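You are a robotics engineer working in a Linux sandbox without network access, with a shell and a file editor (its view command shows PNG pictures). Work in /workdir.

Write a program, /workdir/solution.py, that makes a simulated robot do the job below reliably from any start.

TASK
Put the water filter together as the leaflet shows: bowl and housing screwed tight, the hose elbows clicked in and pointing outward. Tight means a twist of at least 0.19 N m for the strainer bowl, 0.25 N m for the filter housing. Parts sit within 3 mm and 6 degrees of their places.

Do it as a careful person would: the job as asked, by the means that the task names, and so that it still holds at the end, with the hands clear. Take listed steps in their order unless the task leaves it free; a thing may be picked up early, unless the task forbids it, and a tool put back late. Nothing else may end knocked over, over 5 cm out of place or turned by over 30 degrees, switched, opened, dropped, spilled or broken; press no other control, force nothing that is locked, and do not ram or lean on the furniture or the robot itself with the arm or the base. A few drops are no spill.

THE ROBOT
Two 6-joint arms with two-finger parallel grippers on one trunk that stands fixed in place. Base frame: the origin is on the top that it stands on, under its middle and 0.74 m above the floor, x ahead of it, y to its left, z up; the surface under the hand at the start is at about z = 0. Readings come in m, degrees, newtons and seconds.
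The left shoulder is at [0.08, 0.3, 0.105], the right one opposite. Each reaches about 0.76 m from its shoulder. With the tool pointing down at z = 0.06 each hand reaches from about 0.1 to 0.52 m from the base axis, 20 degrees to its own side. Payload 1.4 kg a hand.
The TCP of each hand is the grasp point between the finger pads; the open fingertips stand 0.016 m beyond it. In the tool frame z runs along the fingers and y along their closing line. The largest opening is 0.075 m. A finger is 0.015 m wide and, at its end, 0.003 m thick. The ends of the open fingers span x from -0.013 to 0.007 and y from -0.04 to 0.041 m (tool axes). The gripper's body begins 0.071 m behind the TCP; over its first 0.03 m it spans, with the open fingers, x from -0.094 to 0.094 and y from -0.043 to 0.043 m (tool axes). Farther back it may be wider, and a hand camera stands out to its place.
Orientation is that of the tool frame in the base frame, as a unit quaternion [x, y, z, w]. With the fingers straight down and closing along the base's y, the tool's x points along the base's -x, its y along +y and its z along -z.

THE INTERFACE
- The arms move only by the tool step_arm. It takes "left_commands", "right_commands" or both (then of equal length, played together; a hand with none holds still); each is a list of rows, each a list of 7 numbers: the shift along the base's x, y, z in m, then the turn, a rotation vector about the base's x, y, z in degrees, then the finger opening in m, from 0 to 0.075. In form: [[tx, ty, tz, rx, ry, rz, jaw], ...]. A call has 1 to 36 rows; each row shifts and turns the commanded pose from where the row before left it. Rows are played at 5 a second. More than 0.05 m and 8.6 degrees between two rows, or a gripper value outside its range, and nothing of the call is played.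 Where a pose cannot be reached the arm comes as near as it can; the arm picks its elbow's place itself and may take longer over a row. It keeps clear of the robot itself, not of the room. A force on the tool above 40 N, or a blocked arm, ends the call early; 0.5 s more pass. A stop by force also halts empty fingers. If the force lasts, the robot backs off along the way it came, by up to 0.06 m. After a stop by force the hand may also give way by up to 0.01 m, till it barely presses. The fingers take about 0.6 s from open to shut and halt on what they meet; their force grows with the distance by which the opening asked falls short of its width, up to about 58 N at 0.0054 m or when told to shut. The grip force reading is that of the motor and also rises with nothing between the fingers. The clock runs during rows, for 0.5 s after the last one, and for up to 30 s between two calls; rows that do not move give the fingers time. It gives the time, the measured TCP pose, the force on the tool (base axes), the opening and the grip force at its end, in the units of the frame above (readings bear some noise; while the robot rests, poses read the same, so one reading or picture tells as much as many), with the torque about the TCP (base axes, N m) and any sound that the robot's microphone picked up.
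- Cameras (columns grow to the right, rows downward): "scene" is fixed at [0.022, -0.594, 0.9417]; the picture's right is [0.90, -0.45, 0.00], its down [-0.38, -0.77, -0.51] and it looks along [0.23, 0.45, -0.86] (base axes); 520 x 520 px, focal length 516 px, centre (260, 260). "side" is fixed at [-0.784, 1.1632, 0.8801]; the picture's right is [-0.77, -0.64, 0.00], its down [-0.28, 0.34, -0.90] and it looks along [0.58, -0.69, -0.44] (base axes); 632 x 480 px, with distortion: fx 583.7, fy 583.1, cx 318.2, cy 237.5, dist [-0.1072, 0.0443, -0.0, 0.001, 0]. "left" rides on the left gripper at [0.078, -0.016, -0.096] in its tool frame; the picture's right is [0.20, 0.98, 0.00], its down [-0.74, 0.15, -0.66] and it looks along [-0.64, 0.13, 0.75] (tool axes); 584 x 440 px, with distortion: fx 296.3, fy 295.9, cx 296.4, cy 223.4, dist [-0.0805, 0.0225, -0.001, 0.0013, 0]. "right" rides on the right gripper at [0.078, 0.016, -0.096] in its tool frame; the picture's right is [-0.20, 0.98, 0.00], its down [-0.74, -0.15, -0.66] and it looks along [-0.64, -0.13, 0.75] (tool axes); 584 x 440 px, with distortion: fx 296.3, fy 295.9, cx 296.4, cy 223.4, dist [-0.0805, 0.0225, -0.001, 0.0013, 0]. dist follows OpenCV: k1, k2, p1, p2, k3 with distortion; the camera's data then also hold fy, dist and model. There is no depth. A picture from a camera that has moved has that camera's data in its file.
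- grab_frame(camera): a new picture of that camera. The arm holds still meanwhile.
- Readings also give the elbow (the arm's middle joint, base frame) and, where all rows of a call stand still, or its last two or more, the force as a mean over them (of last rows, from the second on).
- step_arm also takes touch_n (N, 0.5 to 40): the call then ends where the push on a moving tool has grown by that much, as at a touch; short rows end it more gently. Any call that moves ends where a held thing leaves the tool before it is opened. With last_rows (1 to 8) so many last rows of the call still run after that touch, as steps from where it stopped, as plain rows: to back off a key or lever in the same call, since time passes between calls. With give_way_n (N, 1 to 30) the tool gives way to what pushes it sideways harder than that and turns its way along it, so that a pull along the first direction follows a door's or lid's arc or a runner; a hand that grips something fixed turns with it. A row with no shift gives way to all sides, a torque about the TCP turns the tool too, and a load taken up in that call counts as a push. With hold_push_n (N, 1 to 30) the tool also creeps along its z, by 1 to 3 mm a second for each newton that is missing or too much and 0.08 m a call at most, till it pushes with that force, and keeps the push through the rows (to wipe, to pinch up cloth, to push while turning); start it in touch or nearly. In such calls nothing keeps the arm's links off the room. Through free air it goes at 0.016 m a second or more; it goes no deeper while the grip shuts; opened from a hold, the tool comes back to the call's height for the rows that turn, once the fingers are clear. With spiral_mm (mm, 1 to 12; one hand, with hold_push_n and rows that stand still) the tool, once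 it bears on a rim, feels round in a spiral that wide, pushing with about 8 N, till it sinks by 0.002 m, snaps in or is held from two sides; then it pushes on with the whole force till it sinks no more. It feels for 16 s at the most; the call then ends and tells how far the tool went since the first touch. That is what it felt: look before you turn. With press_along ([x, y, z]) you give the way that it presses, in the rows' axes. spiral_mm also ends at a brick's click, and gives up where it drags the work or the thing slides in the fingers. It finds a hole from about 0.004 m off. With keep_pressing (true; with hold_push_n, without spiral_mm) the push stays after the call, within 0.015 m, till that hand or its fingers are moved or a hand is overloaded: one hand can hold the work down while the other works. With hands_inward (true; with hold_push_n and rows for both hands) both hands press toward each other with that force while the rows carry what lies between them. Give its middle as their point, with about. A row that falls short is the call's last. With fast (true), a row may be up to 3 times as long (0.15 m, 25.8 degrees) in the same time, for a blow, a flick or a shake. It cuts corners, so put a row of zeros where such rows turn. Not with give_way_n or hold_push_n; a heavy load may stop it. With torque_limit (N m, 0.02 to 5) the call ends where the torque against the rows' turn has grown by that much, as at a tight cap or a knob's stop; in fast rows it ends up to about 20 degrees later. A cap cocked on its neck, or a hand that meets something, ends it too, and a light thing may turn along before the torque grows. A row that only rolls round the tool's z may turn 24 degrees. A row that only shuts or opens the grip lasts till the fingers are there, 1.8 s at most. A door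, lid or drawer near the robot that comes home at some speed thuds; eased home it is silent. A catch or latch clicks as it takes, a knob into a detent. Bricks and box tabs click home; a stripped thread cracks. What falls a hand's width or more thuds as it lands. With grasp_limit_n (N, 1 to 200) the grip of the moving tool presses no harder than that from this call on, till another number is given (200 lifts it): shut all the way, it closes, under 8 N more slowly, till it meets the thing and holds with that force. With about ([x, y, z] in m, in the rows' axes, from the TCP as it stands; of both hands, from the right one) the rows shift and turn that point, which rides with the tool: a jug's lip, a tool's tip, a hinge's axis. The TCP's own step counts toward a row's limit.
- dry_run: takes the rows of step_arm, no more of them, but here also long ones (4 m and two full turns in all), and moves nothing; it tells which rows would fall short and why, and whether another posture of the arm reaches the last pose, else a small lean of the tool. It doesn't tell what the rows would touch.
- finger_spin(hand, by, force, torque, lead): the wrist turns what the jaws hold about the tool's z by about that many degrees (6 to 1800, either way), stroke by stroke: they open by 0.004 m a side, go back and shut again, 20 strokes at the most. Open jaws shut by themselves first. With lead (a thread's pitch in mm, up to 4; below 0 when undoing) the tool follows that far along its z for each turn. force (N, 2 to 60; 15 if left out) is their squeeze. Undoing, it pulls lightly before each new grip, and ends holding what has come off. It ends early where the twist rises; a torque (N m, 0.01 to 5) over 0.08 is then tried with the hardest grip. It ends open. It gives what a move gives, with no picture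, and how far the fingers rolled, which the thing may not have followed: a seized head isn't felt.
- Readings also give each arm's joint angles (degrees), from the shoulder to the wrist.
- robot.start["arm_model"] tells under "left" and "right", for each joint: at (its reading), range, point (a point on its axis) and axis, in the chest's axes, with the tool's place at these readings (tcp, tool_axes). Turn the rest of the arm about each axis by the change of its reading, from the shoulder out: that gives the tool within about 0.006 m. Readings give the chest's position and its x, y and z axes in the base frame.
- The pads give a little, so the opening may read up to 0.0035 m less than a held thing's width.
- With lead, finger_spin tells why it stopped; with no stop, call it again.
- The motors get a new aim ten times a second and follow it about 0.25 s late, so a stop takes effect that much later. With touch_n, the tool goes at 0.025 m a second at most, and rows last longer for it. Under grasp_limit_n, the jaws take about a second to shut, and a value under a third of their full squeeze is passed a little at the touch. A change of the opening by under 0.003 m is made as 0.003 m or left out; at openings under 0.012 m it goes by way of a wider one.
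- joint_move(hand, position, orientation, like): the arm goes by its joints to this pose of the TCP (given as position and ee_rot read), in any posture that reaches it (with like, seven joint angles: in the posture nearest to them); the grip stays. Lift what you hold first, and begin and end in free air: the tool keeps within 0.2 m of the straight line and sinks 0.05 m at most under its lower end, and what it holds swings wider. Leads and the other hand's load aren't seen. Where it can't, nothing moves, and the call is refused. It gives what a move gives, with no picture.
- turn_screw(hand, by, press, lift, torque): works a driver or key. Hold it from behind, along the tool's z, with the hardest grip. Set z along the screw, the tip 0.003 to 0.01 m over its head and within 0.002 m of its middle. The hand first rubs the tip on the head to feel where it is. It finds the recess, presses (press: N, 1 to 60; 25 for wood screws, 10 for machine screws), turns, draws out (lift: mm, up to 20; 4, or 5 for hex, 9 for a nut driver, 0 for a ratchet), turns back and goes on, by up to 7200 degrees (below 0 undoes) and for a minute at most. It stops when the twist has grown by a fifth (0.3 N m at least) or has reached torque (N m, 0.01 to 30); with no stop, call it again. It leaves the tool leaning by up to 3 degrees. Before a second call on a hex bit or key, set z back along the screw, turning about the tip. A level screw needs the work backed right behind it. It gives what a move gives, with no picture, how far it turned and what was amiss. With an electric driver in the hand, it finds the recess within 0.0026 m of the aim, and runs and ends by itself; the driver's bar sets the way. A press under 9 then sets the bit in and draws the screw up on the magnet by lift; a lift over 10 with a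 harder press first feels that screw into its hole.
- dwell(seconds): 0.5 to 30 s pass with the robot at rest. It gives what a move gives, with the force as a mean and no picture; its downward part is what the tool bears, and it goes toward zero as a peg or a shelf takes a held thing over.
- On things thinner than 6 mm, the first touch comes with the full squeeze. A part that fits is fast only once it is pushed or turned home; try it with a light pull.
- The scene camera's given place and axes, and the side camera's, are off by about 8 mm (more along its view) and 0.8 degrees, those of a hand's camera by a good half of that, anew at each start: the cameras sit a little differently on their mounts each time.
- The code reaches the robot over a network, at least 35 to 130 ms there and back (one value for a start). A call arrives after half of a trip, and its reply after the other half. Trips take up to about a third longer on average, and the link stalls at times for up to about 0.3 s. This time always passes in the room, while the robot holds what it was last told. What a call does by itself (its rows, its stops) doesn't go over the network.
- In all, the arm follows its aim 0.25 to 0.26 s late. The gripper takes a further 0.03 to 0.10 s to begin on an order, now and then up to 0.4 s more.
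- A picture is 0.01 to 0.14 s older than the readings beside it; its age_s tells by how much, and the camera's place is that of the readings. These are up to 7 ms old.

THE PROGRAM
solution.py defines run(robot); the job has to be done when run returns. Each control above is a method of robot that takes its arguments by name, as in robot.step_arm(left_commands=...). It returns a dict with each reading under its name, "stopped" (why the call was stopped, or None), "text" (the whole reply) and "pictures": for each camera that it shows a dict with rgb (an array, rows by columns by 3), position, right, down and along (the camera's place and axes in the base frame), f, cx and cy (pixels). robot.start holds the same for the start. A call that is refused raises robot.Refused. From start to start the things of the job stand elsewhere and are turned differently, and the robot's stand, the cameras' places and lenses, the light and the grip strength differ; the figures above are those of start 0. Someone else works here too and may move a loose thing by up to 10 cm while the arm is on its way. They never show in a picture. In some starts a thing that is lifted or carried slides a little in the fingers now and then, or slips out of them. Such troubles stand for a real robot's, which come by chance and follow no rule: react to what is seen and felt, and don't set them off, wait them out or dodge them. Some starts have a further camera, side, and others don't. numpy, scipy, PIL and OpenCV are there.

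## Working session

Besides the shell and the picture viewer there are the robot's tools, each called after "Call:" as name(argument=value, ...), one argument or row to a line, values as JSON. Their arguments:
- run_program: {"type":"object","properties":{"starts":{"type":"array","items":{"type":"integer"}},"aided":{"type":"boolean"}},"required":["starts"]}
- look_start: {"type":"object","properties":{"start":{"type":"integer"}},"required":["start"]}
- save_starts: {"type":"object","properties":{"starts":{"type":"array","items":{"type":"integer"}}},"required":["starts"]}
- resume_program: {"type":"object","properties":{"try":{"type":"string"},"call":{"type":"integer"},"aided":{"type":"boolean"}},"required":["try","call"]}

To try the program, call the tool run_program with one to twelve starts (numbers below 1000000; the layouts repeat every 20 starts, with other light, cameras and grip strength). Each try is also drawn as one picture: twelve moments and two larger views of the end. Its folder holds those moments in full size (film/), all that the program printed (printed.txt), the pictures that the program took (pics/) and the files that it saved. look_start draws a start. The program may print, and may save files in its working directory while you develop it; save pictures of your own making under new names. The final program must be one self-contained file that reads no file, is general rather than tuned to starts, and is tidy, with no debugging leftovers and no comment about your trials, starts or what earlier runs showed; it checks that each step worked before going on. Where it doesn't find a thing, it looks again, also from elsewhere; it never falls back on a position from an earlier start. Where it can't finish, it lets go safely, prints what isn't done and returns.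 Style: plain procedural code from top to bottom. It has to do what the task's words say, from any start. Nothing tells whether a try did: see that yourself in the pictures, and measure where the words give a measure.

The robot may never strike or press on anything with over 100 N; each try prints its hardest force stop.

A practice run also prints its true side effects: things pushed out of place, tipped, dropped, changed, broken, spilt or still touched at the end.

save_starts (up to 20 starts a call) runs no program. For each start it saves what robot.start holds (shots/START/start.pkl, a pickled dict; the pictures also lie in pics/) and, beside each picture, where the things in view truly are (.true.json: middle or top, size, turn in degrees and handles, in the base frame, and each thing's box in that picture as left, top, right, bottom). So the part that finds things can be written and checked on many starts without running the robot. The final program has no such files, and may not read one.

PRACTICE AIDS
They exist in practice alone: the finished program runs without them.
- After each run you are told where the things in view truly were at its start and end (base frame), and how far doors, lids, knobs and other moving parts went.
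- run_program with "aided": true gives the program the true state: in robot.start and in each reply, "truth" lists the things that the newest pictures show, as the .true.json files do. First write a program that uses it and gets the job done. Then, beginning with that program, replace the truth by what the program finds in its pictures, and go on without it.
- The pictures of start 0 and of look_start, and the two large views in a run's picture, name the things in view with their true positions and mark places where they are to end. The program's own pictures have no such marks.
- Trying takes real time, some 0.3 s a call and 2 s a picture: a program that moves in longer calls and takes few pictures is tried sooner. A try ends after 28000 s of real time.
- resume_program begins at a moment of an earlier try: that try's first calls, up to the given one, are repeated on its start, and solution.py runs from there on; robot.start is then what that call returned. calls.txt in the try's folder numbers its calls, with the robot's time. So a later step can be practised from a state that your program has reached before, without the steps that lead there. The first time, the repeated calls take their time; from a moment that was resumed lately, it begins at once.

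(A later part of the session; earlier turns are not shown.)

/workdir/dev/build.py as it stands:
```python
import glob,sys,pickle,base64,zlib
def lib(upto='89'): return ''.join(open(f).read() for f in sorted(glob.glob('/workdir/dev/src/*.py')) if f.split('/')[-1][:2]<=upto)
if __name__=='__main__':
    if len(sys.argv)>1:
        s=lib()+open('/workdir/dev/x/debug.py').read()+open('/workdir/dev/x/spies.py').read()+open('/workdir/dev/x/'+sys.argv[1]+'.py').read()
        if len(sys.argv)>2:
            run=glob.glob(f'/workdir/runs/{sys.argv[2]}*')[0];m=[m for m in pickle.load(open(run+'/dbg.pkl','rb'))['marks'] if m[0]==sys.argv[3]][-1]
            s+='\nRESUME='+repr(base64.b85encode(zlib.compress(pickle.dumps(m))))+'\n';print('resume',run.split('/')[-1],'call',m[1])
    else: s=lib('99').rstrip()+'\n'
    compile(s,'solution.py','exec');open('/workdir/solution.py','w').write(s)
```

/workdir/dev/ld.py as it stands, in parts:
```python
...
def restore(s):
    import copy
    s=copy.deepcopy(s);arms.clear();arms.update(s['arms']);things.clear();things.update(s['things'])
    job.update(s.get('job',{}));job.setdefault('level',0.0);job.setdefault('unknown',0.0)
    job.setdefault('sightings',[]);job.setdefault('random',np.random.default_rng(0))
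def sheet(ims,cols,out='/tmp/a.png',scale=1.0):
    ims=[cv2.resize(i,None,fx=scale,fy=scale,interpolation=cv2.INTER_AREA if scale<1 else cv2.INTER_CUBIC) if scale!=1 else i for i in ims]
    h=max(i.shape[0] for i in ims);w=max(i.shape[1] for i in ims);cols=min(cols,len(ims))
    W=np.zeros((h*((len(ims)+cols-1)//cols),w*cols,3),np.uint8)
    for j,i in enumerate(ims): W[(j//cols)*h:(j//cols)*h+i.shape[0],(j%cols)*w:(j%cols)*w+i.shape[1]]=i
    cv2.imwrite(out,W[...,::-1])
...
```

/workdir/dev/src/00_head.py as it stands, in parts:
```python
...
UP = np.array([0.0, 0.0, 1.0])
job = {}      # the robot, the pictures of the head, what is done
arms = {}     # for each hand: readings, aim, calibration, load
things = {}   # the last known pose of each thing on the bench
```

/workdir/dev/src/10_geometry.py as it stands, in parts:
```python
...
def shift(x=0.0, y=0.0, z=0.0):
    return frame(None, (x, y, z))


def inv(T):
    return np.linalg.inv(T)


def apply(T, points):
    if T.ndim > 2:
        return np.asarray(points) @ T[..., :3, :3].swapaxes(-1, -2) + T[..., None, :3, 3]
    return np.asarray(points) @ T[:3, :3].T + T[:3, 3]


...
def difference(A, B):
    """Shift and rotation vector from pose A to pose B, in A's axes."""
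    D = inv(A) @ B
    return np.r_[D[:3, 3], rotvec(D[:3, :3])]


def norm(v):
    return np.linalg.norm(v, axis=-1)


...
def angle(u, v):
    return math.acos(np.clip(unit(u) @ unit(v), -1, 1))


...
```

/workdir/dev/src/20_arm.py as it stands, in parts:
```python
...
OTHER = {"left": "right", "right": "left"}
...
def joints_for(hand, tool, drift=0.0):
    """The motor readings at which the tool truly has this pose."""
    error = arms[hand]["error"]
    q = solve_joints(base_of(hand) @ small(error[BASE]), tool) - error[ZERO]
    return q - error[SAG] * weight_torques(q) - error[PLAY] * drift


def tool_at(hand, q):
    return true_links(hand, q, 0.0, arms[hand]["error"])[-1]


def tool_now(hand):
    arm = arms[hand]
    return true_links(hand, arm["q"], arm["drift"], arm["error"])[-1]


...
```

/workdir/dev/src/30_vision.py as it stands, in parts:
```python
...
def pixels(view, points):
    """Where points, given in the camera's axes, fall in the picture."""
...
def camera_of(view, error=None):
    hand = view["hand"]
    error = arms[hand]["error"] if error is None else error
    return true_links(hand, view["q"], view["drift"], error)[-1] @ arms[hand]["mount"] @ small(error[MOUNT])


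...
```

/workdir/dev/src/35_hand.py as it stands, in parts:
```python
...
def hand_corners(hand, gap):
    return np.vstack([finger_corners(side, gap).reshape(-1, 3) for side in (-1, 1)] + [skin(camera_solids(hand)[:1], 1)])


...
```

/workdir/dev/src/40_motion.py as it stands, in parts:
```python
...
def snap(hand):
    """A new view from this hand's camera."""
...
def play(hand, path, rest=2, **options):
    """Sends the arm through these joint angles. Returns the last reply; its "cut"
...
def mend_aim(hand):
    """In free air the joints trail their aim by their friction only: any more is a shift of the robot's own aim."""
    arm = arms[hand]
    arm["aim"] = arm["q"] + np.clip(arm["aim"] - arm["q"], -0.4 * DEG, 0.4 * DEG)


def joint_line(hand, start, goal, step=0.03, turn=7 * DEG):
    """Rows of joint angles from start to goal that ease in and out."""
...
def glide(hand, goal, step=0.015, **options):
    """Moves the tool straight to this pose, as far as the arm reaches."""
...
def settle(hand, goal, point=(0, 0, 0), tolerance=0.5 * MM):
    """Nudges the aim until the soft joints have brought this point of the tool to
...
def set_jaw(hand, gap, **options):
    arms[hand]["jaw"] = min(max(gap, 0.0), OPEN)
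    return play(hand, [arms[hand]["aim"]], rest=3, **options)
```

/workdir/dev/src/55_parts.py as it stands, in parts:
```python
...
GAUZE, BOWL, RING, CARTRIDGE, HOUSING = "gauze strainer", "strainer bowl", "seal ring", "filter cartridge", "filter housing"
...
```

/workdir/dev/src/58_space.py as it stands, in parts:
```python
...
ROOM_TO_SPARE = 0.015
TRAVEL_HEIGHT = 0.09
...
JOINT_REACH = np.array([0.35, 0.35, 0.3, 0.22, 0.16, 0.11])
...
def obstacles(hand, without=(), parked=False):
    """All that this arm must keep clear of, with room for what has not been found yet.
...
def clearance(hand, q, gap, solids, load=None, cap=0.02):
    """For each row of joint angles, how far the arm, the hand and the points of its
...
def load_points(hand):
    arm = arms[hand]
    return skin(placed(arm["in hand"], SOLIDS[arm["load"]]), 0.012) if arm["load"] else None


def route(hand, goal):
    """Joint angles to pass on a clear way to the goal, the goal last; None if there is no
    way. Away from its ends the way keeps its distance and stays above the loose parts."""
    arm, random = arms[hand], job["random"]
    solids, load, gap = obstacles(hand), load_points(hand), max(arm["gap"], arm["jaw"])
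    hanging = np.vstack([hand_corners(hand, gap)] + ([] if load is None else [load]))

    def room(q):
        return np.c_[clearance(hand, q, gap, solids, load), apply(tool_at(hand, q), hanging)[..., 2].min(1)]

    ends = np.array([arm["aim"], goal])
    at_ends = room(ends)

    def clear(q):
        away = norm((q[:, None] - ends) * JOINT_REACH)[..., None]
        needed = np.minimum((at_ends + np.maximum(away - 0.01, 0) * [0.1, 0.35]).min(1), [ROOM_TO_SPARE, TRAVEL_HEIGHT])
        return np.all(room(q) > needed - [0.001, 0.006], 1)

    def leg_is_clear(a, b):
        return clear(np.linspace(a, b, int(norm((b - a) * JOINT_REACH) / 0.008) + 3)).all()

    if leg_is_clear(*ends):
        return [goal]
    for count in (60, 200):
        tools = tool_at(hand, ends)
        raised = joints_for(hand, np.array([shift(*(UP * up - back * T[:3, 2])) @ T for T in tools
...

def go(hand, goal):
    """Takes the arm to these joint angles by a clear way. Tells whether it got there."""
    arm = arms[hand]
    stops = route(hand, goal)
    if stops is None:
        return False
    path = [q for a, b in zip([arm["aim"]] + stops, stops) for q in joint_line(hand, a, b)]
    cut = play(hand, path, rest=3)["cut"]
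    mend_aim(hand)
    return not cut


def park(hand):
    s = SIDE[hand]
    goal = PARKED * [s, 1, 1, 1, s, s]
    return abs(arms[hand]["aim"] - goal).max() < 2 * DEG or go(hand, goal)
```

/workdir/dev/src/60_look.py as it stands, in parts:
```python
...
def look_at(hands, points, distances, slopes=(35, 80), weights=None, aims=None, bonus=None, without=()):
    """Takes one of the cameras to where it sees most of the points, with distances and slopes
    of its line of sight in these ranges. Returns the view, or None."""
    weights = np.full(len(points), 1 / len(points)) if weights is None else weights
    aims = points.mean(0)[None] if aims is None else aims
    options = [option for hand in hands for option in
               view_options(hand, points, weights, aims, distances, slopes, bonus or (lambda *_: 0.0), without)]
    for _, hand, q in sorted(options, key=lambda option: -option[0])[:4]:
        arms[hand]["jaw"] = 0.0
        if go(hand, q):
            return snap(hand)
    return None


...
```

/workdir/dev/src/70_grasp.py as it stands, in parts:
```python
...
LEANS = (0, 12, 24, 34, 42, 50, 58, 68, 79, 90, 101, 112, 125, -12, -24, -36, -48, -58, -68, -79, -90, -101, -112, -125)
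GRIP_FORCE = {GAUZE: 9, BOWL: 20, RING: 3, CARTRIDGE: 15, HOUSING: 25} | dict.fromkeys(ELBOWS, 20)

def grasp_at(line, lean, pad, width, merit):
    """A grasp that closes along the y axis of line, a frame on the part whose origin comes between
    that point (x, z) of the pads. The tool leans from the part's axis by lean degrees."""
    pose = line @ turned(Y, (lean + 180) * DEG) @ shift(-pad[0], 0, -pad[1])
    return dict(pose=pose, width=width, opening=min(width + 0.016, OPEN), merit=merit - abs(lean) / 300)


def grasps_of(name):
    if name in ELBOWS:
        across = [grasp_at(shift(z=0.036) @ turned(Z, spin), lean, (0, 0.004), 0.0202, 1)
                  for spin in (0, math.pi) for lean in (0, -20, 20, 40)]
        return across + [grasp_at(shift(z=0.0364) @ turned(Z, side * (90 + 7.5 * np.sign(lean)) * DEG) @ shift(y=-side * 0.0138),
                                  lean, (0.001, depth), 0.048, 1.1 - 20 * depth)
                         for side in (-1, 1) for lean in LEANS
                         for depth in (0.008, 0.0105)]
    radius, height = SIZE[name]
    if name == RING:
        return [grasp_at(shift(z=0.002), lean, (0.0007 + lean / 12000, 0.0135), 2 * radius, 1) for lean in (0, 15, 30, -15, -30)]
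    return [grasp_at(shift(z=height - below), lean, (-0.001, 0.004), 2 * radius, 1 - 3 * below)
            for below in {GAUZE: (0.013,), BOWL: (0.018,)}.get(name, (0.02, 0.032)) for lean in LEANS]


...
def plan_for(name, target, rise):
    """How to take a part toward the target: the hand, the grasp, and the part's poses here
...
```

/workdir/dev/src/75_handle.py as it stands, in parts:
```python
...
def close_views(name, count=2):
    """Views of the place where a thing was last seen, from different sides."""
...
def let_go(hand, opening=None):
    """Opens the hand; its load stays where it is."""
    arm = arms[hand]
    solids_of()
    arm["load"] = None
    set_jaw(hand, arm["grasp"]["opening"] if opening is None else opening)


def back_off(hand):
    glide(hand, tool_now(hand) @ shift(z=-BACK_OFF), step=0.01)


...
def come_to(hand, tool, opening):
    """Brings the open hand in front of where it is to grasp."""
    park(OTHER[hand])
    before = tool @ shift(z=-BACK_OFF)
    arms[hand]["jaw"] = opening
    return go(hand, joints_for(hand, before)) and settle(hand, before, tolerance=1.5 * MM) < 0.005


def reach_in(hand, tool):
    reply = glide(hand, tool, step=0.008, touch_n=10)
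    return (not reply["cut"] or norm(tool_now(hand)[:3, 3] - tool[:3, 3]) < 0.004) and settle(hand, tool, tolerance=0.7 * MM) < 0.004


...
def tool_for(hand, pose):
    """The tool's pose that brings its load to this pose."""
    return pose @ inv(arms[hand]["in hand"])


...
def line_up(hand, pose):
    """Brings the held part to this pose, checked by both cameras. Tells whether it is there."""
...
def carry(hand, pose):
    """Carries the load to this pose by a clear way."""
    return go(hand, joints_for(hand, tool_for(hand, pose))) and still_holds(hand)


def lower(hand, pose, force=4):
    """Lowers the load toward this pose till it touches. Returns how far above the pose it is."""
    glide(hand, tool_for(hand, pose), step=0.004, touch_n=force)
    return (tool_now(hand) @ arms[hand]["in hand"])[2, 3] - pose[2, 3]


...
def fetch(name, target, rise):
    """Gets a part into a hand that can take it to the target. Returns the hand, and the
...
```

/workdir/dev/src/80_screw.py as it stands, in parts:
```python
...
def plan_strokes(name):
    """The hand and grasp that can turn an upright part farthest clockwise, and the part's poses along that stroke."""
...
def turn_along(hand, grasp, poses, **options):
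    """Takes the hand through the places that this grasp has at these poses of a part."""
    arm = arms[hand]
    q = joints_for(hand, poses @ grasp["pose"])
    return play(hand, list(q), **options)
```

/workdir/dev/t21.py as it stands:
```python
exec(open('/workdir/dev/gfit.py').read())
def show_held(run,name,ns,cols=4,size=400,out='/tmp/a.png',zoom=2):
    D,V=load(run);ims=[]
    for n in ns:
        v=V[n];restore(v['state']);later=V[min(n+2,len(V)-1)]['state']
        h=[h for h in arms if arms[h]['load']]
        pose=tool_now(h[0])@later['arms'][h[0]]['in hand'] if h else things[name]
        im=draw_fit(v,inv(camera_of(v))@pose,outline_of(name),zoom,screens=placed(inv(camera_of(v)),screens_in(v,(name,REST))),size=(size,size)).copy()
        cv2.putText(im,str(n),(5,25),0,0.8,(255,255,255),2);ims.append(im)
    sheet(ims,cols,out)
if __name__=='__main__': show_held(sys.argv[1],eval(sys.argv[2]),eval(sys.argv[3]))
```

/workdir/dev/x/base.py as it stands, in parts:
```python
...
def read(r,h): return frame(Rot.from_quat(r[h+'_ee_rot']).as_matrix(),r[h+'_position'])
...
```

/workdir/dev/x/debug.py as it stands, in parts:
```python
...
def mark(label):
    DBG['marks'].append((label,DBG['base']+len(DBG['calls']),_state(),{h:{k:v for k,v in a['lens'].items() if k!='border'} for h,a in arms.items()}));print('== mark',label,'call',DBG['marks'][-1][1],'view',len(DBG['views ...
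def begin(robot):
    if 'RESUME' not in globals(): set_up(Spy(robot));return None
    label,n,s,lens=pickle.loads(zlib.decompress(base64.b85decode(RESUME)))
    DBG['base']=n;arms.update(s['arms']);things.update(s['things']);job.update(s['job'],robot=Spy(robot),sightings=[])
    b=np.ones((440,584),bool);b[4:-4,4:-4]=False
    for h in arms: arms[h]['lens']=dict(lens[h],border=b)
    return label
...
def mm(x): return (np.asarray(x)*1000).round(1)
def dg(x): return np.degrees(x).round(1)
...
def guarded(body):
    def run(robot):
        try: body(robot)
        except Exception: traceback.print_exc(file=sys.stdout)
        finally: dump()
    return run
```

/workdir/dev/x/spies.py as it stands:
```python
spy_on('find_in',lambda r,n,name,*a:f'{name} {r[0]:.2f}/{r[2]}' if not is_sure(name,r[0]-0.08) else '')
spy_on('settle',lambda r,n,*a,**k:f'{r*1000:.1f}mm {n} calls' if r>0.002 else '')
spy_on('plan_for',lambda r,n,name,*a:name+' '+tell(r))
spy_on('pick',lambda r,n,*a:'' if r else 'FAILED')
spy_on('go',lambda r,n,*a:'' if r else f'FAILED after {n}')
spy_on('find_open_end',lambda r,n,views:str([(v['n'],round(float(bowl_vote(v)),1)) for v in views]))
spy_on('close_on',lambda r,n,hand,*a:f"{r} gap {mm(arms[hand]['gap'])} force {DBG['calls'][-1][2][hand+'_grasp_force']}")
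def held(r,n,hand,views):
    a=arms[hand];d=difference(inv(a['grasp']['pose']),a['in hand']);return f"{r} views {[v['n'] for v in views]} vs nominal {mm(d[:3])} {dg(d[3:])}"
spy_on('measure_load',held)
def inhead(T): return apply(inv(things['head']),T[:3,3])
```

```bash
cd /workdir/dev; python3 - <<'E'
import re
def sub(f,a,b):
    s=open(f).read();assert s.count(a)==1,(f,a,s.count(a));open(f,'w').write(s.replace(a,b))
f='src/58_space.py'
sub(f,'''def route(hand, goal):
    """Joint angles to pass on a clear way to the goal, the goal last; None if there is no
    way. Away from its ends the way keeps its distance and stays above the loose parts."""
    arm, random = arms[hand], job["random"]
    solids, load, gap = obstacles(hand), load_points(hand), max(arm["gap"], arm["jaw"])
    hanging = np.vstack([hand_corners(hand, gap)] + ([] if load is None else [load]))

    def room(q):
        return np.c_[clearance(hand, q, gap, solids, load), apply(tool_at(hand, q), hanging)[..., 2].min(1)]

    ends = np.array([arm["aim"], goal])
    at_ends = room(ends)

    def clear(q):
        away = norm((q[:, None] - ends) * JOINT_REACH)[..., None]
        needed = np.minimum((at_ends + np.maximum(away - 0.01, 0) * [0.1, 0.35]).min(1), [ROOM_TO_SPARE, TRAVEL_HEIGHT])
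        return np.all(room(q) > needed - [0.001, 0.006], 1)
''','''def route(hand, goal, gaps):
    """Joint angles to pass on a way to the goal that is clear for these finger gaps, the goal last;
    None if there is none. Away from its ends the way keeps its distance and stays above the loose parts."""
    arm, random = arms[hand], job["random"]
    solids, load = obstacles(hand), load_points(hand)
    hanging = np.vstack([hand_corners(hand, max(gaps))] + ([] if load is None else [load]))
    wanted, growth, slack = np.array([(TRAVEL_HEIGHT, 0.35, 0.006)] + [(ROOM_TO_SPARE, 0.1, 0.001)] * len(gaps)).T

    def room(q):
        heights = apply(tool_at(hand, q), hanging)[..., 2].min(1)
        return np.transpose([heights] + [clearance(hand, q, gap, solids, load) for gap in gaps])

    ends = np.array([arm["aim"], goal])
    at_ends = room(ends)

    def clear(q):
        away = norm((q[:, None] - ends) * JOINT_REACH)[..., None]
        return np.all(room(q) > np.minimum((at_ends + np.maximum(away - 0.01, 0) * growth).min(1), wanted) - slack, 1)
''')
sub(f,'''def go(hand, goal):
    """Takes the arm to these joint angles by a clear way. Tells whether it got there."""
    arm = arms[hand]
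    stops = route(hand, goal)
    if stops is None:
        return False
    path = [q for a, b in zip([arm["aim"]] + stops, stops) for q in joint_line(hand, a, b)]
    cut = play(hand, path, rest=3)["cut"]
''','''def go(hand, goal, jaw=None):
    """Takes the arm to these joint angles by a clear way; the jaws take their new opening
    where there is most room. Tells whether it got there."""
    arm = arms[hand]
    gaps = [arm["gap"]] + [jaw] * (jaw is not None and abs(jaw - arm["gap"]) > 0.002)
    stops = route(hand, goal, gaps)
    if stops is None:
        return False
    path = [arm["aim"]] + [q for a, b in zip([arm["aim"]] + stops, stops) for q in joint_line(hand, a, b)]
    if len(gaps) > 1:
        room = np.min([clearance(hand, np.array(path), gap, obstacles(hand)) for gap in np.linspace(*gaps, 4)], 0)
        k = room.argmax()
        if k and play(hand, path[1:k + 1])["cut"]:
            return False
        set_jaw(hand, jaw, grasp_limit_n=30)
        path = path[k:]
    cut = play(hand, path, rest=3)["cut"]
''')
sub(f,'or go(hand, goal)','or go(hand, goal)')
sub('src/60_look.py','''        arms[hand]["jaw"] = 0.0
        if go(hand, q):''','''        if go(hand, q, 0.0):''')
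sub('src/75_handle.py','''    arms[hand]["jaw"] = opening
    return go(hand, joints_for(hand, before)) and''','''    return go(hand, joints_for(hand, before), opening) and''')
f='src/70_grasp.py'
sub(f,'''        return [grasp_at(shift(z=0.002), lean, (0.0007 + lean / 12000, 0.0135), 2 * radius, 1) for lean in (0, 15, 30, -15, -30)]''',
'''        return [grasp_at(shift(0, side * 0.026, 0.002), lean, (0.0007 + lean / 12000, 0.0135), 0.005, 1)
                for side in (-1, 1) for lean in (0, 15, 30, -15, -30)]''')
sub(f,'RING: 3,','RING: 8,')
E
cat > x/e11.py <<'E'
def body(robot):
    at=begin(robot);h='left';mend_aim(h);back_off(h);things[BOWL]=things['head']@shift(-0.048,0,0.042)
    name=RING;seat=things['head']@shift(0.045,0,0.042)
    hand,there=fetch(name,shift(z=0.016)@seat,0.018);snap(hand);mark('ring held')
    hover=shift(z=0.014)@there
    print('carry',carry(hand,shift(z=0.018)@there));glide(hand,tool_for(hand,hover));print('line',line_up(hand,hover));mark('ring over')
    print('lower',mm(lower(hand,shift(z=-0.001)@there,3)),arms[hand]['force'],arms[hand]['gap']);snap(OTHER[hand]);snap(hand)
    let_go(hand);snap(OTHER[hand]);back_off(hand);snap(OTHER[hand]);snap(hand);things[RING]=seat;mark('ring on')
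    name=CARTRIDGE;seat=things['head']@shift(0.045,0,0.058)
    hand,there=fetch(name,seat,0.022);mark('cartridge held')
    hover=shift(z=0.018)@there
    print('carry',carry(hand,hover),'line',line_up(hand,hover));mark('cartridge over')
    print('lower',mm(lower(hand,shift(z=-0.003)@there)),arms[hand]['force']);snap(OTHER[hand])
    let_go(hand);back_off(hand);snap(OTHER[hand]);mark('cartridge on')
run=guarded(body)
E
python3 build.py e11 012 'stroke 8'
```

```text
resume 012_start0 call 305
```

Call:
resume_program(
  try="012_start0",
  call=305,
)

```text
start 0: the program ran to its end; ended at 696 s after 5 calls; force stops 0; side effects: none; picture: runs/014_start0/film.png
truly, at the start (base frame, m): gauze strainer middle [0.287, 0.211, 0.02], turned -105.0 degrees; seal ring middle [0.271, -0.29, 0.02], turned 65.0 degrees; filter cartridge middle [0.287, -0.459, 0.04], turned 159.0 degrees; strainer bowl middle [0.162, 0.207, 0.024], turned 65.0 degrees; filter housing middle [0.502, -0.279, 0.029], turned -43.0 degrees; hose elbow middle [0.26, 0.431, 0.008], turned 85.0 degrees; hose elbow middle [0.219, 0.08, 0.014], turned 53.0 degrees; elbow block middle [0.375, 0.29, 0.013], turned -90.0 degrees; seal rest middle [0.271, -0.29, 0.009], turned -115.0 degrees; filter leaflet middle [0.591, 0.039, 0.133], turned -82.0 degrees
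truly, at the end (base frame, m): gauze strainer middle [0.3, 0.047, 0.074], turned -135.0 degrees; seal ring middle [0.271, -0.29, 0.02], turned 65.0 degrees; filter cartridge middle [0.287, -0.459, 0.04], turned 159.0 degrees; strainer bowl middle [0.3, 0.048, 0.071], turned 128.0 degrees; filter housing middle [0.502, -0.279, 0.029], turned -43.0 degrees; hose elbow middle [0.26, 0.431, 0.008], turned 85.0 degrees; hose elbow middle [0.219, 0.08, 0.014], turned 53.0 degrees; seal rest middle [0.271, -0.29, 0.009], turned -115.0 degrees; elbow block middle [0.375, 0.29, 0.013], turned -90.0 degrees; filter leaflet middle [0.591, 0.039, 0.133], turned -82.0 degrees
Traceback (most recent call last):
  File "solution.py", line 1880, in run
    try: body(robot)
         ~~~~^^^^^^^
  File "solution.py", line 1898, in body
    hand,there=fetch(name,shift(z=0.016)@seat,0.018);snap(hand);mark('ring held')
               ~~~~~^^^^^^^^^^^^^^^^^^^^^^^^^^^^^^^^
  File "solution.py", line 1788, in fetch
    plan = plan_for(name, target, rise)
  File "solution.py", line 1874, in g
    n=len(DBG['calls']);r=f(*a,**k);s=show(r,len(DBG['calls'])-n,*a,**k)
                          ~^^^^^^^^
  File "solution.py", line 1532, in plan_for
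    require(plans, f"no way to bring the {name} to its place")
    ~~~~~~~^^^^^^^^^^^^^^^^^^^^^^^^^^^^^^^^^^^^^^^^^^^^^^^^^^^
  File "solution.py", line 1329, in require
    raise Unfinished(trouble)
<run_path>.Unfinished: no way to bring the seal ring to its place
```

```bash
cd /workdir/dev; sed -i 's/fetch(name,shift(z=0.016)@seat,0.018);snap(hand)/fetch(name,shift(z=0.026)@seat,0.01);there=shift(z=-0.01)@there;snap(hand)/' x/e11.py; cat > t23.py <<'E'
from ld import *
D,V=load('014')
seat=things['head']@shift(0.045,0,0.042)
for z in (0.02,0.023,0.026,0.03):
    try: p=plan_for(RING,shift(z=z)@seat,0.01);print(z,p['hand'],p['merit'],p['relay'],p['grasp']['pose'].round(3))
    except Unfinished as e: print(z,e)
E
python3 t23.py; python3 build.py e11 012 'stroke 8'
```

```text
0.02 right 0.8016668467708504 False [[-1.     0.     0.     0.001]
 [ 0.     1.     0.    -0.026]
 [-0.     0.    -1.     0.016]
 [ 0.     0.     0.     1.   ]]
0.023 right 0.9126094907454572 False [[-1.     0.     0.     0.001]
 [ 0.     1.     0.     0.026]
 [-0.     0.    -1.     0.016]
 [ 0.     0.     0.     1.   ]]
0.026 right 0.9102176162922329 False [[-1.     0.     0.     0.001]
 [ 0.     1.     0.    -0.026]
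 [-0.     0.    -1.     0.016]
 [ 0.     0.     0.     1.   ]]
0.03 right 0.9090589511402806 False [[-0.966  0.    -0.259  0.005]
 [ 0.     1.     0.     0.026]
 [ 0.259  0.    -0.966  0.015]
 [ 0.     0.     0.     1.   ]]
resume 012_start0 call 305
```

Call:
resume_program(
  try="012_start0",
  call=305,
)

```text
start 0: the program ran to its end; ended at 829 s after 92 calls; force stops 0; side effects: none; picture: runs/015_start0/film.png
truly, at the start (base frame, m): gauze strainer middle [0.287, 0.211, 0.02], turned -105.0 degrees; seal ring middle [0.271, -0.29, 0.02], turned 65.0 degrees; filter cartridge middle [0.287, -0.459, 0.04], turned 159.0 degrees; strainer bowl middle [0.162, 0.207, 0.024], turned 65.0 degrees; filter housing middle [0.502, -0.279, 0.029], turned -43.0 degrees; hose elbow middle [0.26, 0.431, 0.008], turned 85.0 degrees; hose elbow middle [0.219, 0.08, 0.014], turned 53.0 degrees; elbow block middle [0.375, 0.29, 0.013], turned -90.0 degrees; seal rest middle [0.271, -0.29, 0.009], turned -115.0 degrees; filter leaflet middle [0.591, 0.039, 0.133], turned -82.0 degrees
truly, at the end (base frame, m): gauze strainer middle [0.3, 0.047, 0.074], turned -135.0 degrees; seal ring middle [0.3, -0.045, 0.044], turned 20.0 degrees; filter cartridge middle [0.301, -0.045, 0.098], turned -123.0 degrees; strainer bowl middle [0.3, 0.048, 0.071], turned 128.0 degrees; filter housing middle [0.502, -0.279, 0.029], turned -43.0 degrees; hose elbow middle [0.26, 0.431, 0.008], turned 85.0 degrees; hose elbow middle [0.219, 0.08, 0.014], turned 53.0 degrees; seal rest middle [0.271, -0.29, 0.009], turned -115.0 degrees; filter leaflet middle [0.591, 0.039, 0.133], turned -82.0 degrees; elbow block middle [0.375, 0.29, 0.013], turned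 -90.0 degrees
  plan_for seal ring right merit 0.91 lean -0 w5
  close_on True gap 5.3 force 9.4
== mark ring held call 324 view 4
carry True
  measure_load True views [5, 4] vs nominal [ 1.1 -1.   0.5] [2.1 0.9 0.2]
  measure_load True views [7, 6] vs nominal [ 0.7 -0.7  0.3] [2.4 1.2 0.2]
  measure_load True views [9, 8] vs nominal [ 0.8 -0.8  0.1] [2.3 1.  0.2]
line True
== mark ring over call 354 view 10
lower 0.5 [0.65 0.48 0.76] 0.0053
== mark ring on call 362 view 15
  plan_for filter cartridge right merit 0.90 lean -12 w38
  close_on True gap 35.5 force 15.1
== mark cartridge held call 380 view 18
  measure_load True views [19, 18] vs nominal [0.8 0.2 2.1] [-0.  -1.1  0.1]
carry True line True
== mark cartridge over call 392 view 20
lower 3.1 [-0.62 -0.87  0.86]
== mark cartridge on call 397 view 22
```

```bash
cd /workdir/dev; cat > t24.py <<'E'
from ld import *
def crops(run,ns,point,size=200,zoom=2,cols=4,out='/tmp/a.png'):
    D,V=load(run);ims=[]
    for n in ns:
        v=V[n];restore(v['state']);p=apply(things['head'],point);uv=pixels(v,apply(inv(camera_of(v)),p))
        im=cv2.resize(cv2.getRectSubPix(v['rgb'],(size,size),tuple(map(float,uv))),None,fx=zoom,fy=zoom,interpolation=cv2.INTER_CUBIC)
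        up=pixels(v,apply(inv(camera_of(v)),p+0.01*UP))-uv
        im=np.rot90(im,int(round(math.atan2(up[0],-up[1])/(math.pi/2)))%4).copy()
        cv2.putText(im,str(n),(5,25),0,0.8,(255,255,255),2);ims.append(im)
    sheet(ims,cols,out)
if __name__=='__main__': crops(sys.argv[1],eval(sys.argv[2]),eval(sys.argv[3]),*map(int,sys.argv[4:]))
E
python3 t24.py 015 "[8,9,10,11,12,13,14,18,19,20,21]" "(0.045,0,0.06)" && echo ok
```

```text
ok
```

View /tmp/a.png

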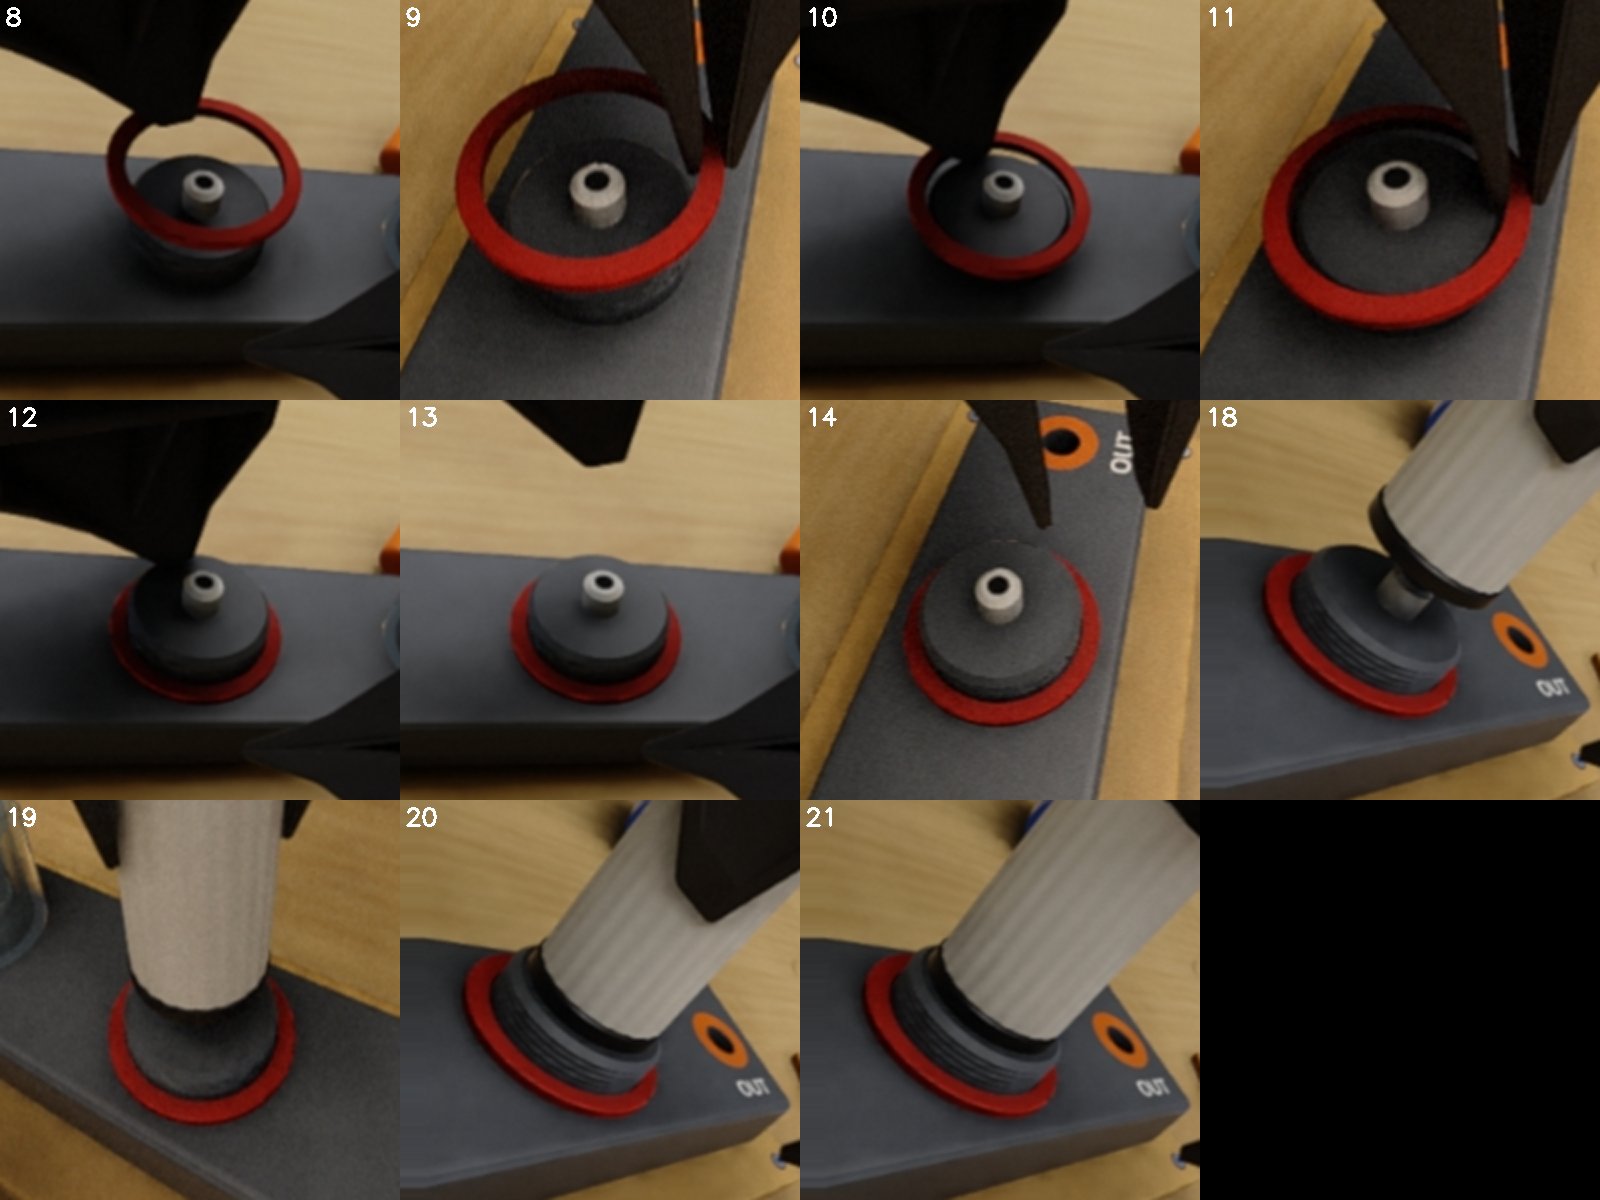

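```bash
cd /workdir; cat runs/012_start0/printed.txt | cut -c1-220
```

```text
left 26 8.0
True True
  pos [ 0.   0.2 49.8] rot [0.3 0.  0. ] F [0.1  0.6  1.69] T [-0.09 -0.03 -0.01] gap 47.0 lead [-1.6  0.6 -0.9]
  pos [ 0.4  0.1 48.5] rot [  -1.1   -0.1 -149.7] F [-0.33 -0.55  1.65] T [0.06 0.03 0.03] gap 46.9 lead [-0.5 -0.1 -1.4]
time: 467.2
left_position: [0.2938, 0.0517, 0.0941]
left_ee_rot: [0.836, 0.538, -0.101, 0.047]
left_force: [0.0, -1.0, 2.9]
left_mean force: [-0.33, -0.55, 1.65]
left_ft_torque: [0.06, 0.03, 0.03]
left_finger_gap: 0.0469
left_grasp_force: 16.9
left_joint angles: [47.4, 16.0, 0.0, 92.1, 68.6, 77.6, -66.7]
left_elbow: [0.1229, 0.2319, 0.3589]
right_position: [0.2261, -0.396, 0.2031]
right_ee_rot: [0.255, 0.957, -0.036, 0.136]
right_force: [0.5, -1.1, -1.4]
right_mean force: [0.04, 0.06, -0.19]
right_ft_torque: [0.01, -0.01, 0.01]
right_finger_gap: 0.0
right_grasp_force: 41.2
right_joint angles: [-30.0, -19.4, 0.0, 101.8, 81.5, 89.9, -0.1]
right_elbow: [0.001, -0.266, 0.354]
left joints allow a turn about the tool's z of: [50.0, -190.0]
chest position: [-0.0, -0.0001, 0.105]
chest axes: [[1.0, 0.0, 0.0], [0.0, 1.0, 0.0], [0.0, 0.0, 1.0]]
  settle 2.8mm 8 calls
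== mark stroke 0 call 206 view 1
  pos [ 0.7 -0.9 49. ] rot [-0.2  0.3  0.2] F [-0.56  0.72 -0.07] T [-0.2  -0.09  0.05] gap 47.0 lead [-1.2  0.7  0.7]
  pos [-0.4  0.2 48. ] rot [  -1.     0.1 -149.5] F [-0.31 -0.47  1.41] T [0.1  0.05 0.04] gap 47.2 lead [-0.6 -0.8 -0.9]
== mark stroke 1 call 213 view 1
  pos [ 0.2  0.2 51.1] rot [-0.  -0.2  0.2] F [ 0.17  0.3  -0.1 ] T [-0.02  0.   -0.03] gap 47.4 lead [-0.8  1.1  1.4]
  pos [ 0.1  0.2 49.7] rot [  -0.8    0.  -149.3] F [-0.99  0.26  2.6 ] T [-0.13 -0.18  0.02] gap 47.4 lead [-0.5 -0.2 -2.7]
== mark stroke 2 call 226 view 2
  pos [ 0.1  0.2 50. ] rot [-0.3  0.1  0.1] F [ 0.12 -0.79 -0.18] T [ 0.08  0.07 -0.05] gap 46.7 lead [-1.3  0.4  1.7]
  pos [ 0.7 -0.  48.7] rot [  -1.3   -0.4 -149.4] F [ 0.49 -0.94  2.54] T [0.1  0.19 0.04] gap 46.7 lead [-0.3 -0.1 -1.6]
== mark stroke 3 call 239 view 2
  pos [ 0.4 -0.  49.3] rot [-0.2  0.2  0.1] F [ 0.07 -0.5  -0.15] T [ 0.08  0.02 -0.03] gap 47.2 lead [-1.8  0.6  2.2]
  pos [-0.2  0.4 48. ] rot [  -0.6   -0.1 -149.3] F [ 0.6  -0.26  1.46] T [0.01 0.15 0.05] gap 47.2 lead [-0.5 -0.6 -0.9]
== mark stroke 4 call 253 view 3
  pos [ 0.   0.6 51.7] rot [-0.3 -0.2 -0. ] F [-0.23  0.63  0.  ] T [-0.05 -0.05 -0.06] gap 47.4 lead [-1.  -0.8  3.4]
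  pos [ 0.5  0.4 50.1] rot [  -1.2   -0.7 -149.3] F [ 0.53 -1.36  4.79] T [0.07 0.1  0.05] gap 47.2 lead [-0.6 -0.3 -3. ]
== mark stroke 5 call 266 view 3
  pos [ 0.1  0.1 49. ] rot [-0.1  0.   0.2] F [-0.03 -0.35  0.05] T [0.06 0.04 0.03] gap 46.7 lead [-1.6  0.4  3.9]
  pos [ 0.5  0.1 47.8] rot [  -1.    -0.6 -149.5] F [ 0.15 -0.58  3.6 ] T [0.15 0.14 0.07] gap 46.7 lead [-0.3 -0.2 -0.8]
== mark stroke 6 call 278 view 4
  pos [ 0.3  0.2 49.3] rot [-0.1 -0.   0. ] F [ 0.01  0.46 -0.04] T [-0.03  0.01  0.  ] gap 47.4 lead [-1.1 -0.1  4.6]
  pos [-1.2  1.  46.6] rot [  -1.1   -0.4 -146.2] F [-0.63 -0.32  2.72] T [-0.05 -0.03  0.53] gap 47.4 lead [-1.1 -1.9  0.5]
== mark stroke 7 call 291 view 4
  pos [ 0.2  0.1 49.3] rot [ 0.  -0.2 -0.1] F [-0.01 -0.57  0.2 ] T [0.06 0.03 0.03] gap 47.0 lead [-2.2  0.   5.2]
  pos [ 2.5 -0.7 47.1] rot [  -1.9   -0.7 -146.8] F [-0.83 -0.94  0.78] T [0.03 0.05 0.42] gap 47.2 lead [0.3 1.4 0. ]
== mark stroke 8 call 305 view 5
```

```bash
cd /workdir/dev; cat > x/e12.py <<'E'
def body(robot):
    at=begin(robot);things[CARTRIDGE]=things['head']@shift(0.045,0,0.058)
    name=HOUSING;seat=things['head']@shift(0.045,0,0.05)
    hand,there=fetch(name,seat,0.1);mark('housing held')
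    hover=shift(z=0.1)@there
    print('carry',carry(hand,hover),'line',line_up(hand,hover));mark('housing high')
    hover=shift(z=0.018)@there
    print('glide',glide(hand,tool_for(hand,hover),step=0.005,touch_n=4)['cut'],'line',line_up(hand,hover));mark('housing over')
    print('lower',mm(lower(hand,shift(z=-0.003)@there)),arms[hand]['force']);snap(OTHER[hand])
    let_go(hand);snap(OTHER[hand]);print(mm(inhead(things[name])));things[name]=things['head']@shift(0.045,0,0.054);back_off(hand);mark('housing on')
    job['level']=0
    hand,grasp,poses=plan_strokes(name);arm=arms[hand];print(hand,len(poses),dg(angle(grasp['pose'][:3,2],-UP)))
    print(come_to(hand,poses[0]@grasp['pose'],grasp['opening']),reach_in(hand,poses[0]@grasp['pose']))
    def state(r):
        P=tool_now(hand)@inv(grasp['pose']);d=difference(poses[0],P)
        print('  pos',mm(inhead(P)-[0.045,0,0]),'rot',dg(d[3:]),'F',arm['force'],'T',arm['torque'],'gap',mm(arm['gap']),'lead',mm(tool_at(hand,arm['aim'])[:3,3]-tool_now(hand)[:3,3]))
    tight=0
    for k in range(16):
        set_jaw(hand,0.0,grasp_limit_n=17)
        down=np.array([shift(z=-0.002-0.001*i/len(poses))@P for i,P in enumerate(poses)])
        r=turn_along(hand,grasp,down,torque_limit=0.3);state(r)
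        tight+=arm['torque'][2]>0.3
        set_jaw(hand,grasp['opening'])
        P=tool_now(hand)@inv(grasp['pose']);i=np.argmin([norm(difference(Q,P)[3:]) for Q in poses])
        turn_along(hand,grasp,poses[i::-1]);settle(hand,poses[0]@grasp['pose'],tolerance=0.0012)
        if tight>1: break
    back_off(hand);things[name]=things['head']@shift(0.045,0,0.046);close_views(name);mark('housing tight')
run=guarded(body)
E
python3 build.py e12 015 'cartridge on'
```

```text
resume 015_start0 call 397
```

Call:
resume_program(
  try="015_start0",
  call=397,
)

```text
start 0: the program ran to its end; ended at 1229 s after 151 calls; force stops 0; side effects: none; picture: runs/016_start0/film.png
truly, at the start (base frame, m): gauze strainer middle [0.287, 0.211, 0.02], turned -105.0 degrees; seal ring middle [0.271, -0.29, 0.02], turned 65.0 degrees; filter cartridge middle [0.287, -0.459, 0.04], turned 159.0 degrees; strainer bowl middle [0.162, 0.207, 0.024], turned 65.0 degrees; filter housing middle [0.502, -0.279, 0.029], turned -43.0 degrees; hose elbow middle [0.26, 0.431, 0.008], turned 85.0 degrees; hose elbow middle [0.219, 0.08, 0.014], turned 53.0 degrees; elbow block middle [0.375, 0.29, 0.013], turned -90.0 degrees; seal rest middle [0.271, -0.29, 0.009], turned -115.0 degrees; filter leaflet middle [0.591, 0.039, 0.133], turned -82.0 degrees
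truly, at the end (base frame, m): gauze strainer middle [0.3, 0.047, 0.074], turned -135.0 degrees; seal ring middle [0.3, -0.045, 0.044], turned 20.0 degrees; filter cartridge middle [0.204, -0.154, 0.025], turned 67.0 degrees; strainer bowl middle [0.3, 0.048, 0.071], turned 128.0 degrees; filter housing middle [0.08, 0.161, 0.028], turned -58.0 degrees; hose elbow middle [0.26, 0.431, 0.008], turned 85.0 degrees; hose elbow middle [0.219, 0.08, 0.014], turned 53.0 degrees; seal rest middle [0.271, -0.29, 0.009], turned -115.0 degrees; elbow block middle [0.375, 0.29, 0.013], turned -90.0 degrees; filter leaflet middle [0.591, 0.039, 0.133], turned -82.0 degrees
-0.4]
carry True line True
== mark housing high call 445 view 7
   [ 446 stop: stopped in row 5 (right hand): the force on the tool changed by as much as was asked; the   ]
  settle 79.8mm 1 calls
  measure_load False views [8, 7] vs nominal [12.2 -1.2 -4.1] [ 0.1 -8.1 -0.4]
glide True line False
== mark housing over call 450 view 9
   [ 451 stop: stopped in row 4 (right hand): the force on the tool changed by as much as was asked; the   ]
lower 91.9 [-0.5  0.9 -0.2]
[  9.9  -6.8 138.9]
== mark housing on call 455 view 11
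right 16 16.0
True True
  pos [ 1.4  1.3 51.3] rot [ -0.3  -0.1 -89.6] F [-0.43 -0.55 -0.34] T [0.02 0.02 0.01] gap 0.0 lead [-0.9  1.3 -0.2]
  pos [ 0.7  1.3 51.7] rot [ -0.3  -0.2 -89.7] F [0.7  0.29 0.46] T [-0.02 -0.01 -0.01] gap 0.0 lead [-0.9  0.6 -0.6]
  pos [ 1.2  1.7 52.2] rot [ -0.3  -0.3 -89.9] F [ 0.13 -0.4  -0.04] T [0.   0.02 0.05] gap 0.0 lead [-1.2  1.3 -1.1]
  pos [ 1.1  1.4 51.9] rot [ -0.4   0.2 -89.7] F [-0.08 -0.5  -0.11] T [ 0.01  0.02 -0.01] gap 0.0 lead [-1.2  0.6 -0.9]
  pos [ 1.1  1.1 52. ] rot [ -0.1  -0.3 -90. ] F [-0.68 -1.19 -0.59] T [ 0.   -0.03 -0.02] gap 0.0 lead [-0.7  1.3 -0.9]
  pos [ 0.8  1.3 52. ] rot [ -0.   -0.1 -90. ] F [-0.28 -0.47  0.05] T [ 0.01 -0.03  0.01] gap 0.0 lead [-1.2  0.9 -0.9]
  pos [ 1.1  0.9 51.8] rot [ -0.4   0.  -89.8] F [-0.76 -1.15 -1.02] T [0.03 0.03 0.02] gap 0.0 lead [-0.5  0.8 -0.8]
  pos [ 0.2  1.8 51.6] rot [ -0.1   0.  -89.9] F [-0.86 -1.4  -0.76] T [0.02 0.02 0.01] gap 0.0 lead [-1.8  0.1 -0.6]
  pos [ 0.2  1.3 51.2] rot [  0.    0.1 -89.7] F [-0.69 -1.14 -0.85] T [ 0.02  0.03 -0.01] gap 0.0 lead [-1.5  0.1 -0.2]
  pos [ 0.6  0.8 52.1] rot [ -0.   0. -90.] F [-0.52 -0.65 -0.32] T [0.04 0.01 0.01] gap 0.0 lead [-0.9  0.6 -1. ]
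  pos [-0.1  0.6 51.4] rot [  0.   -0.  -89.6] F [-0.28 -0.22 -0.36] T [ 0.04 -0.02  0.03] gap 0.0 lead [-0.6 -0.  -0.4]
  pos [-0.4  0.5 51.8] rot [  0.   -0.2 -89.9] F [ 0.2  -0.58 -0.21] T [ 0.03  0.01 -0.01] gap 0.0 lead [-0.3 -0.2 -0.8]
  pos [-0.3 -0.5 51.8] rot [  0.   -0.  -89.9] F [-0.06 -0.44 -0.49] T [0.04 0.01 0.01] gap 0.0 lead [ 0.4 -0.3 -0.8]
  pos [ 0.6 -0.1 51.6] rot [  0.1   0.1 -89.8] F [-0.12 -0.49 -0.37] T [0.   0.03 0.04] gap 0.0 lead [-0.2  0.6 -0.5]
  pos [ 0.1  0.1 51.2] rot [ -0.1   0.1 -89.9] F [-0.52 -0.57 -0.51] T [ 0.01  0.01 -0.01] gap 0.0 lead [-0.1 -0.1 -0.2]
  pos [ 0.7  0.7 51.4] rot [  0.1  -0.3 -89.8] F [-0.81 -0.67 -0.63] T [ 0.02 -0.01  0.01] gap 0.0 lead [-0.5  1.  -0.3]
== mark housing tight call 548 view 13
```

```bash
cd /workdir/dev; head -20 ../runs/016_start0/printed.txt | cut -c1-200; python3 t21.py 016 HOUSING "[0,1,2,3,4,5,6,7,8,9,10]" && echo ok
```

```text
  plan_for filter housing right merit 0.76 lean 42 w57
  close_on True gap 56.6 force 24.0
== mark housing held call 422 view 3
  measure_load True views [4, 3] vs nominal [12.  -0.6 -4.4] [ 0.1 -7.8 -0.4]
  measure_load True views [6, 5] vs nominal [12.2 -1.2 -4.1] [ 0.1 -8.1 -0.4]
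carry True line True
== mark housing high call 445 view 7
   [ 446 stop: stopped in row 5 (right hand): the force on the tool changed by as much as was asked; the   ]
  settle 79.8mm 1 calls
  measure_load False views [8, 7] vs nominal [12.2 -1.2 -4.1] [ 0.1 -8.1 -0.4]
glide True line False
== mark housing over call 450 view 9
   [ 451 stop: stopped in row 4 (right hand): the force on the tool changed by as much as was asked; the   ]
lower 91.9 [-0.5  0.9 -0.2]
[  9.9  -6.8 138.9]
== mark housing on call 455 view 11
right 16 16.0
True True
  pos [ 1.4  1.3 51.3] rot [ -0.3  -0.1 -89.6] F [-0.43 -0.55 -0.34] T [0.02 0.02 0.01] gap 0.0 lead [-0.9  1.3 -0.2]
  pos [ 0.7  1.3 51.7] rot [ -0.3  -0.2 -89.7] F [0.7  0.29 0.46] T [-0.02 -0.01 -0.01] gap 0.0 lead [-0.9  0.6 -0.6]
ok
```

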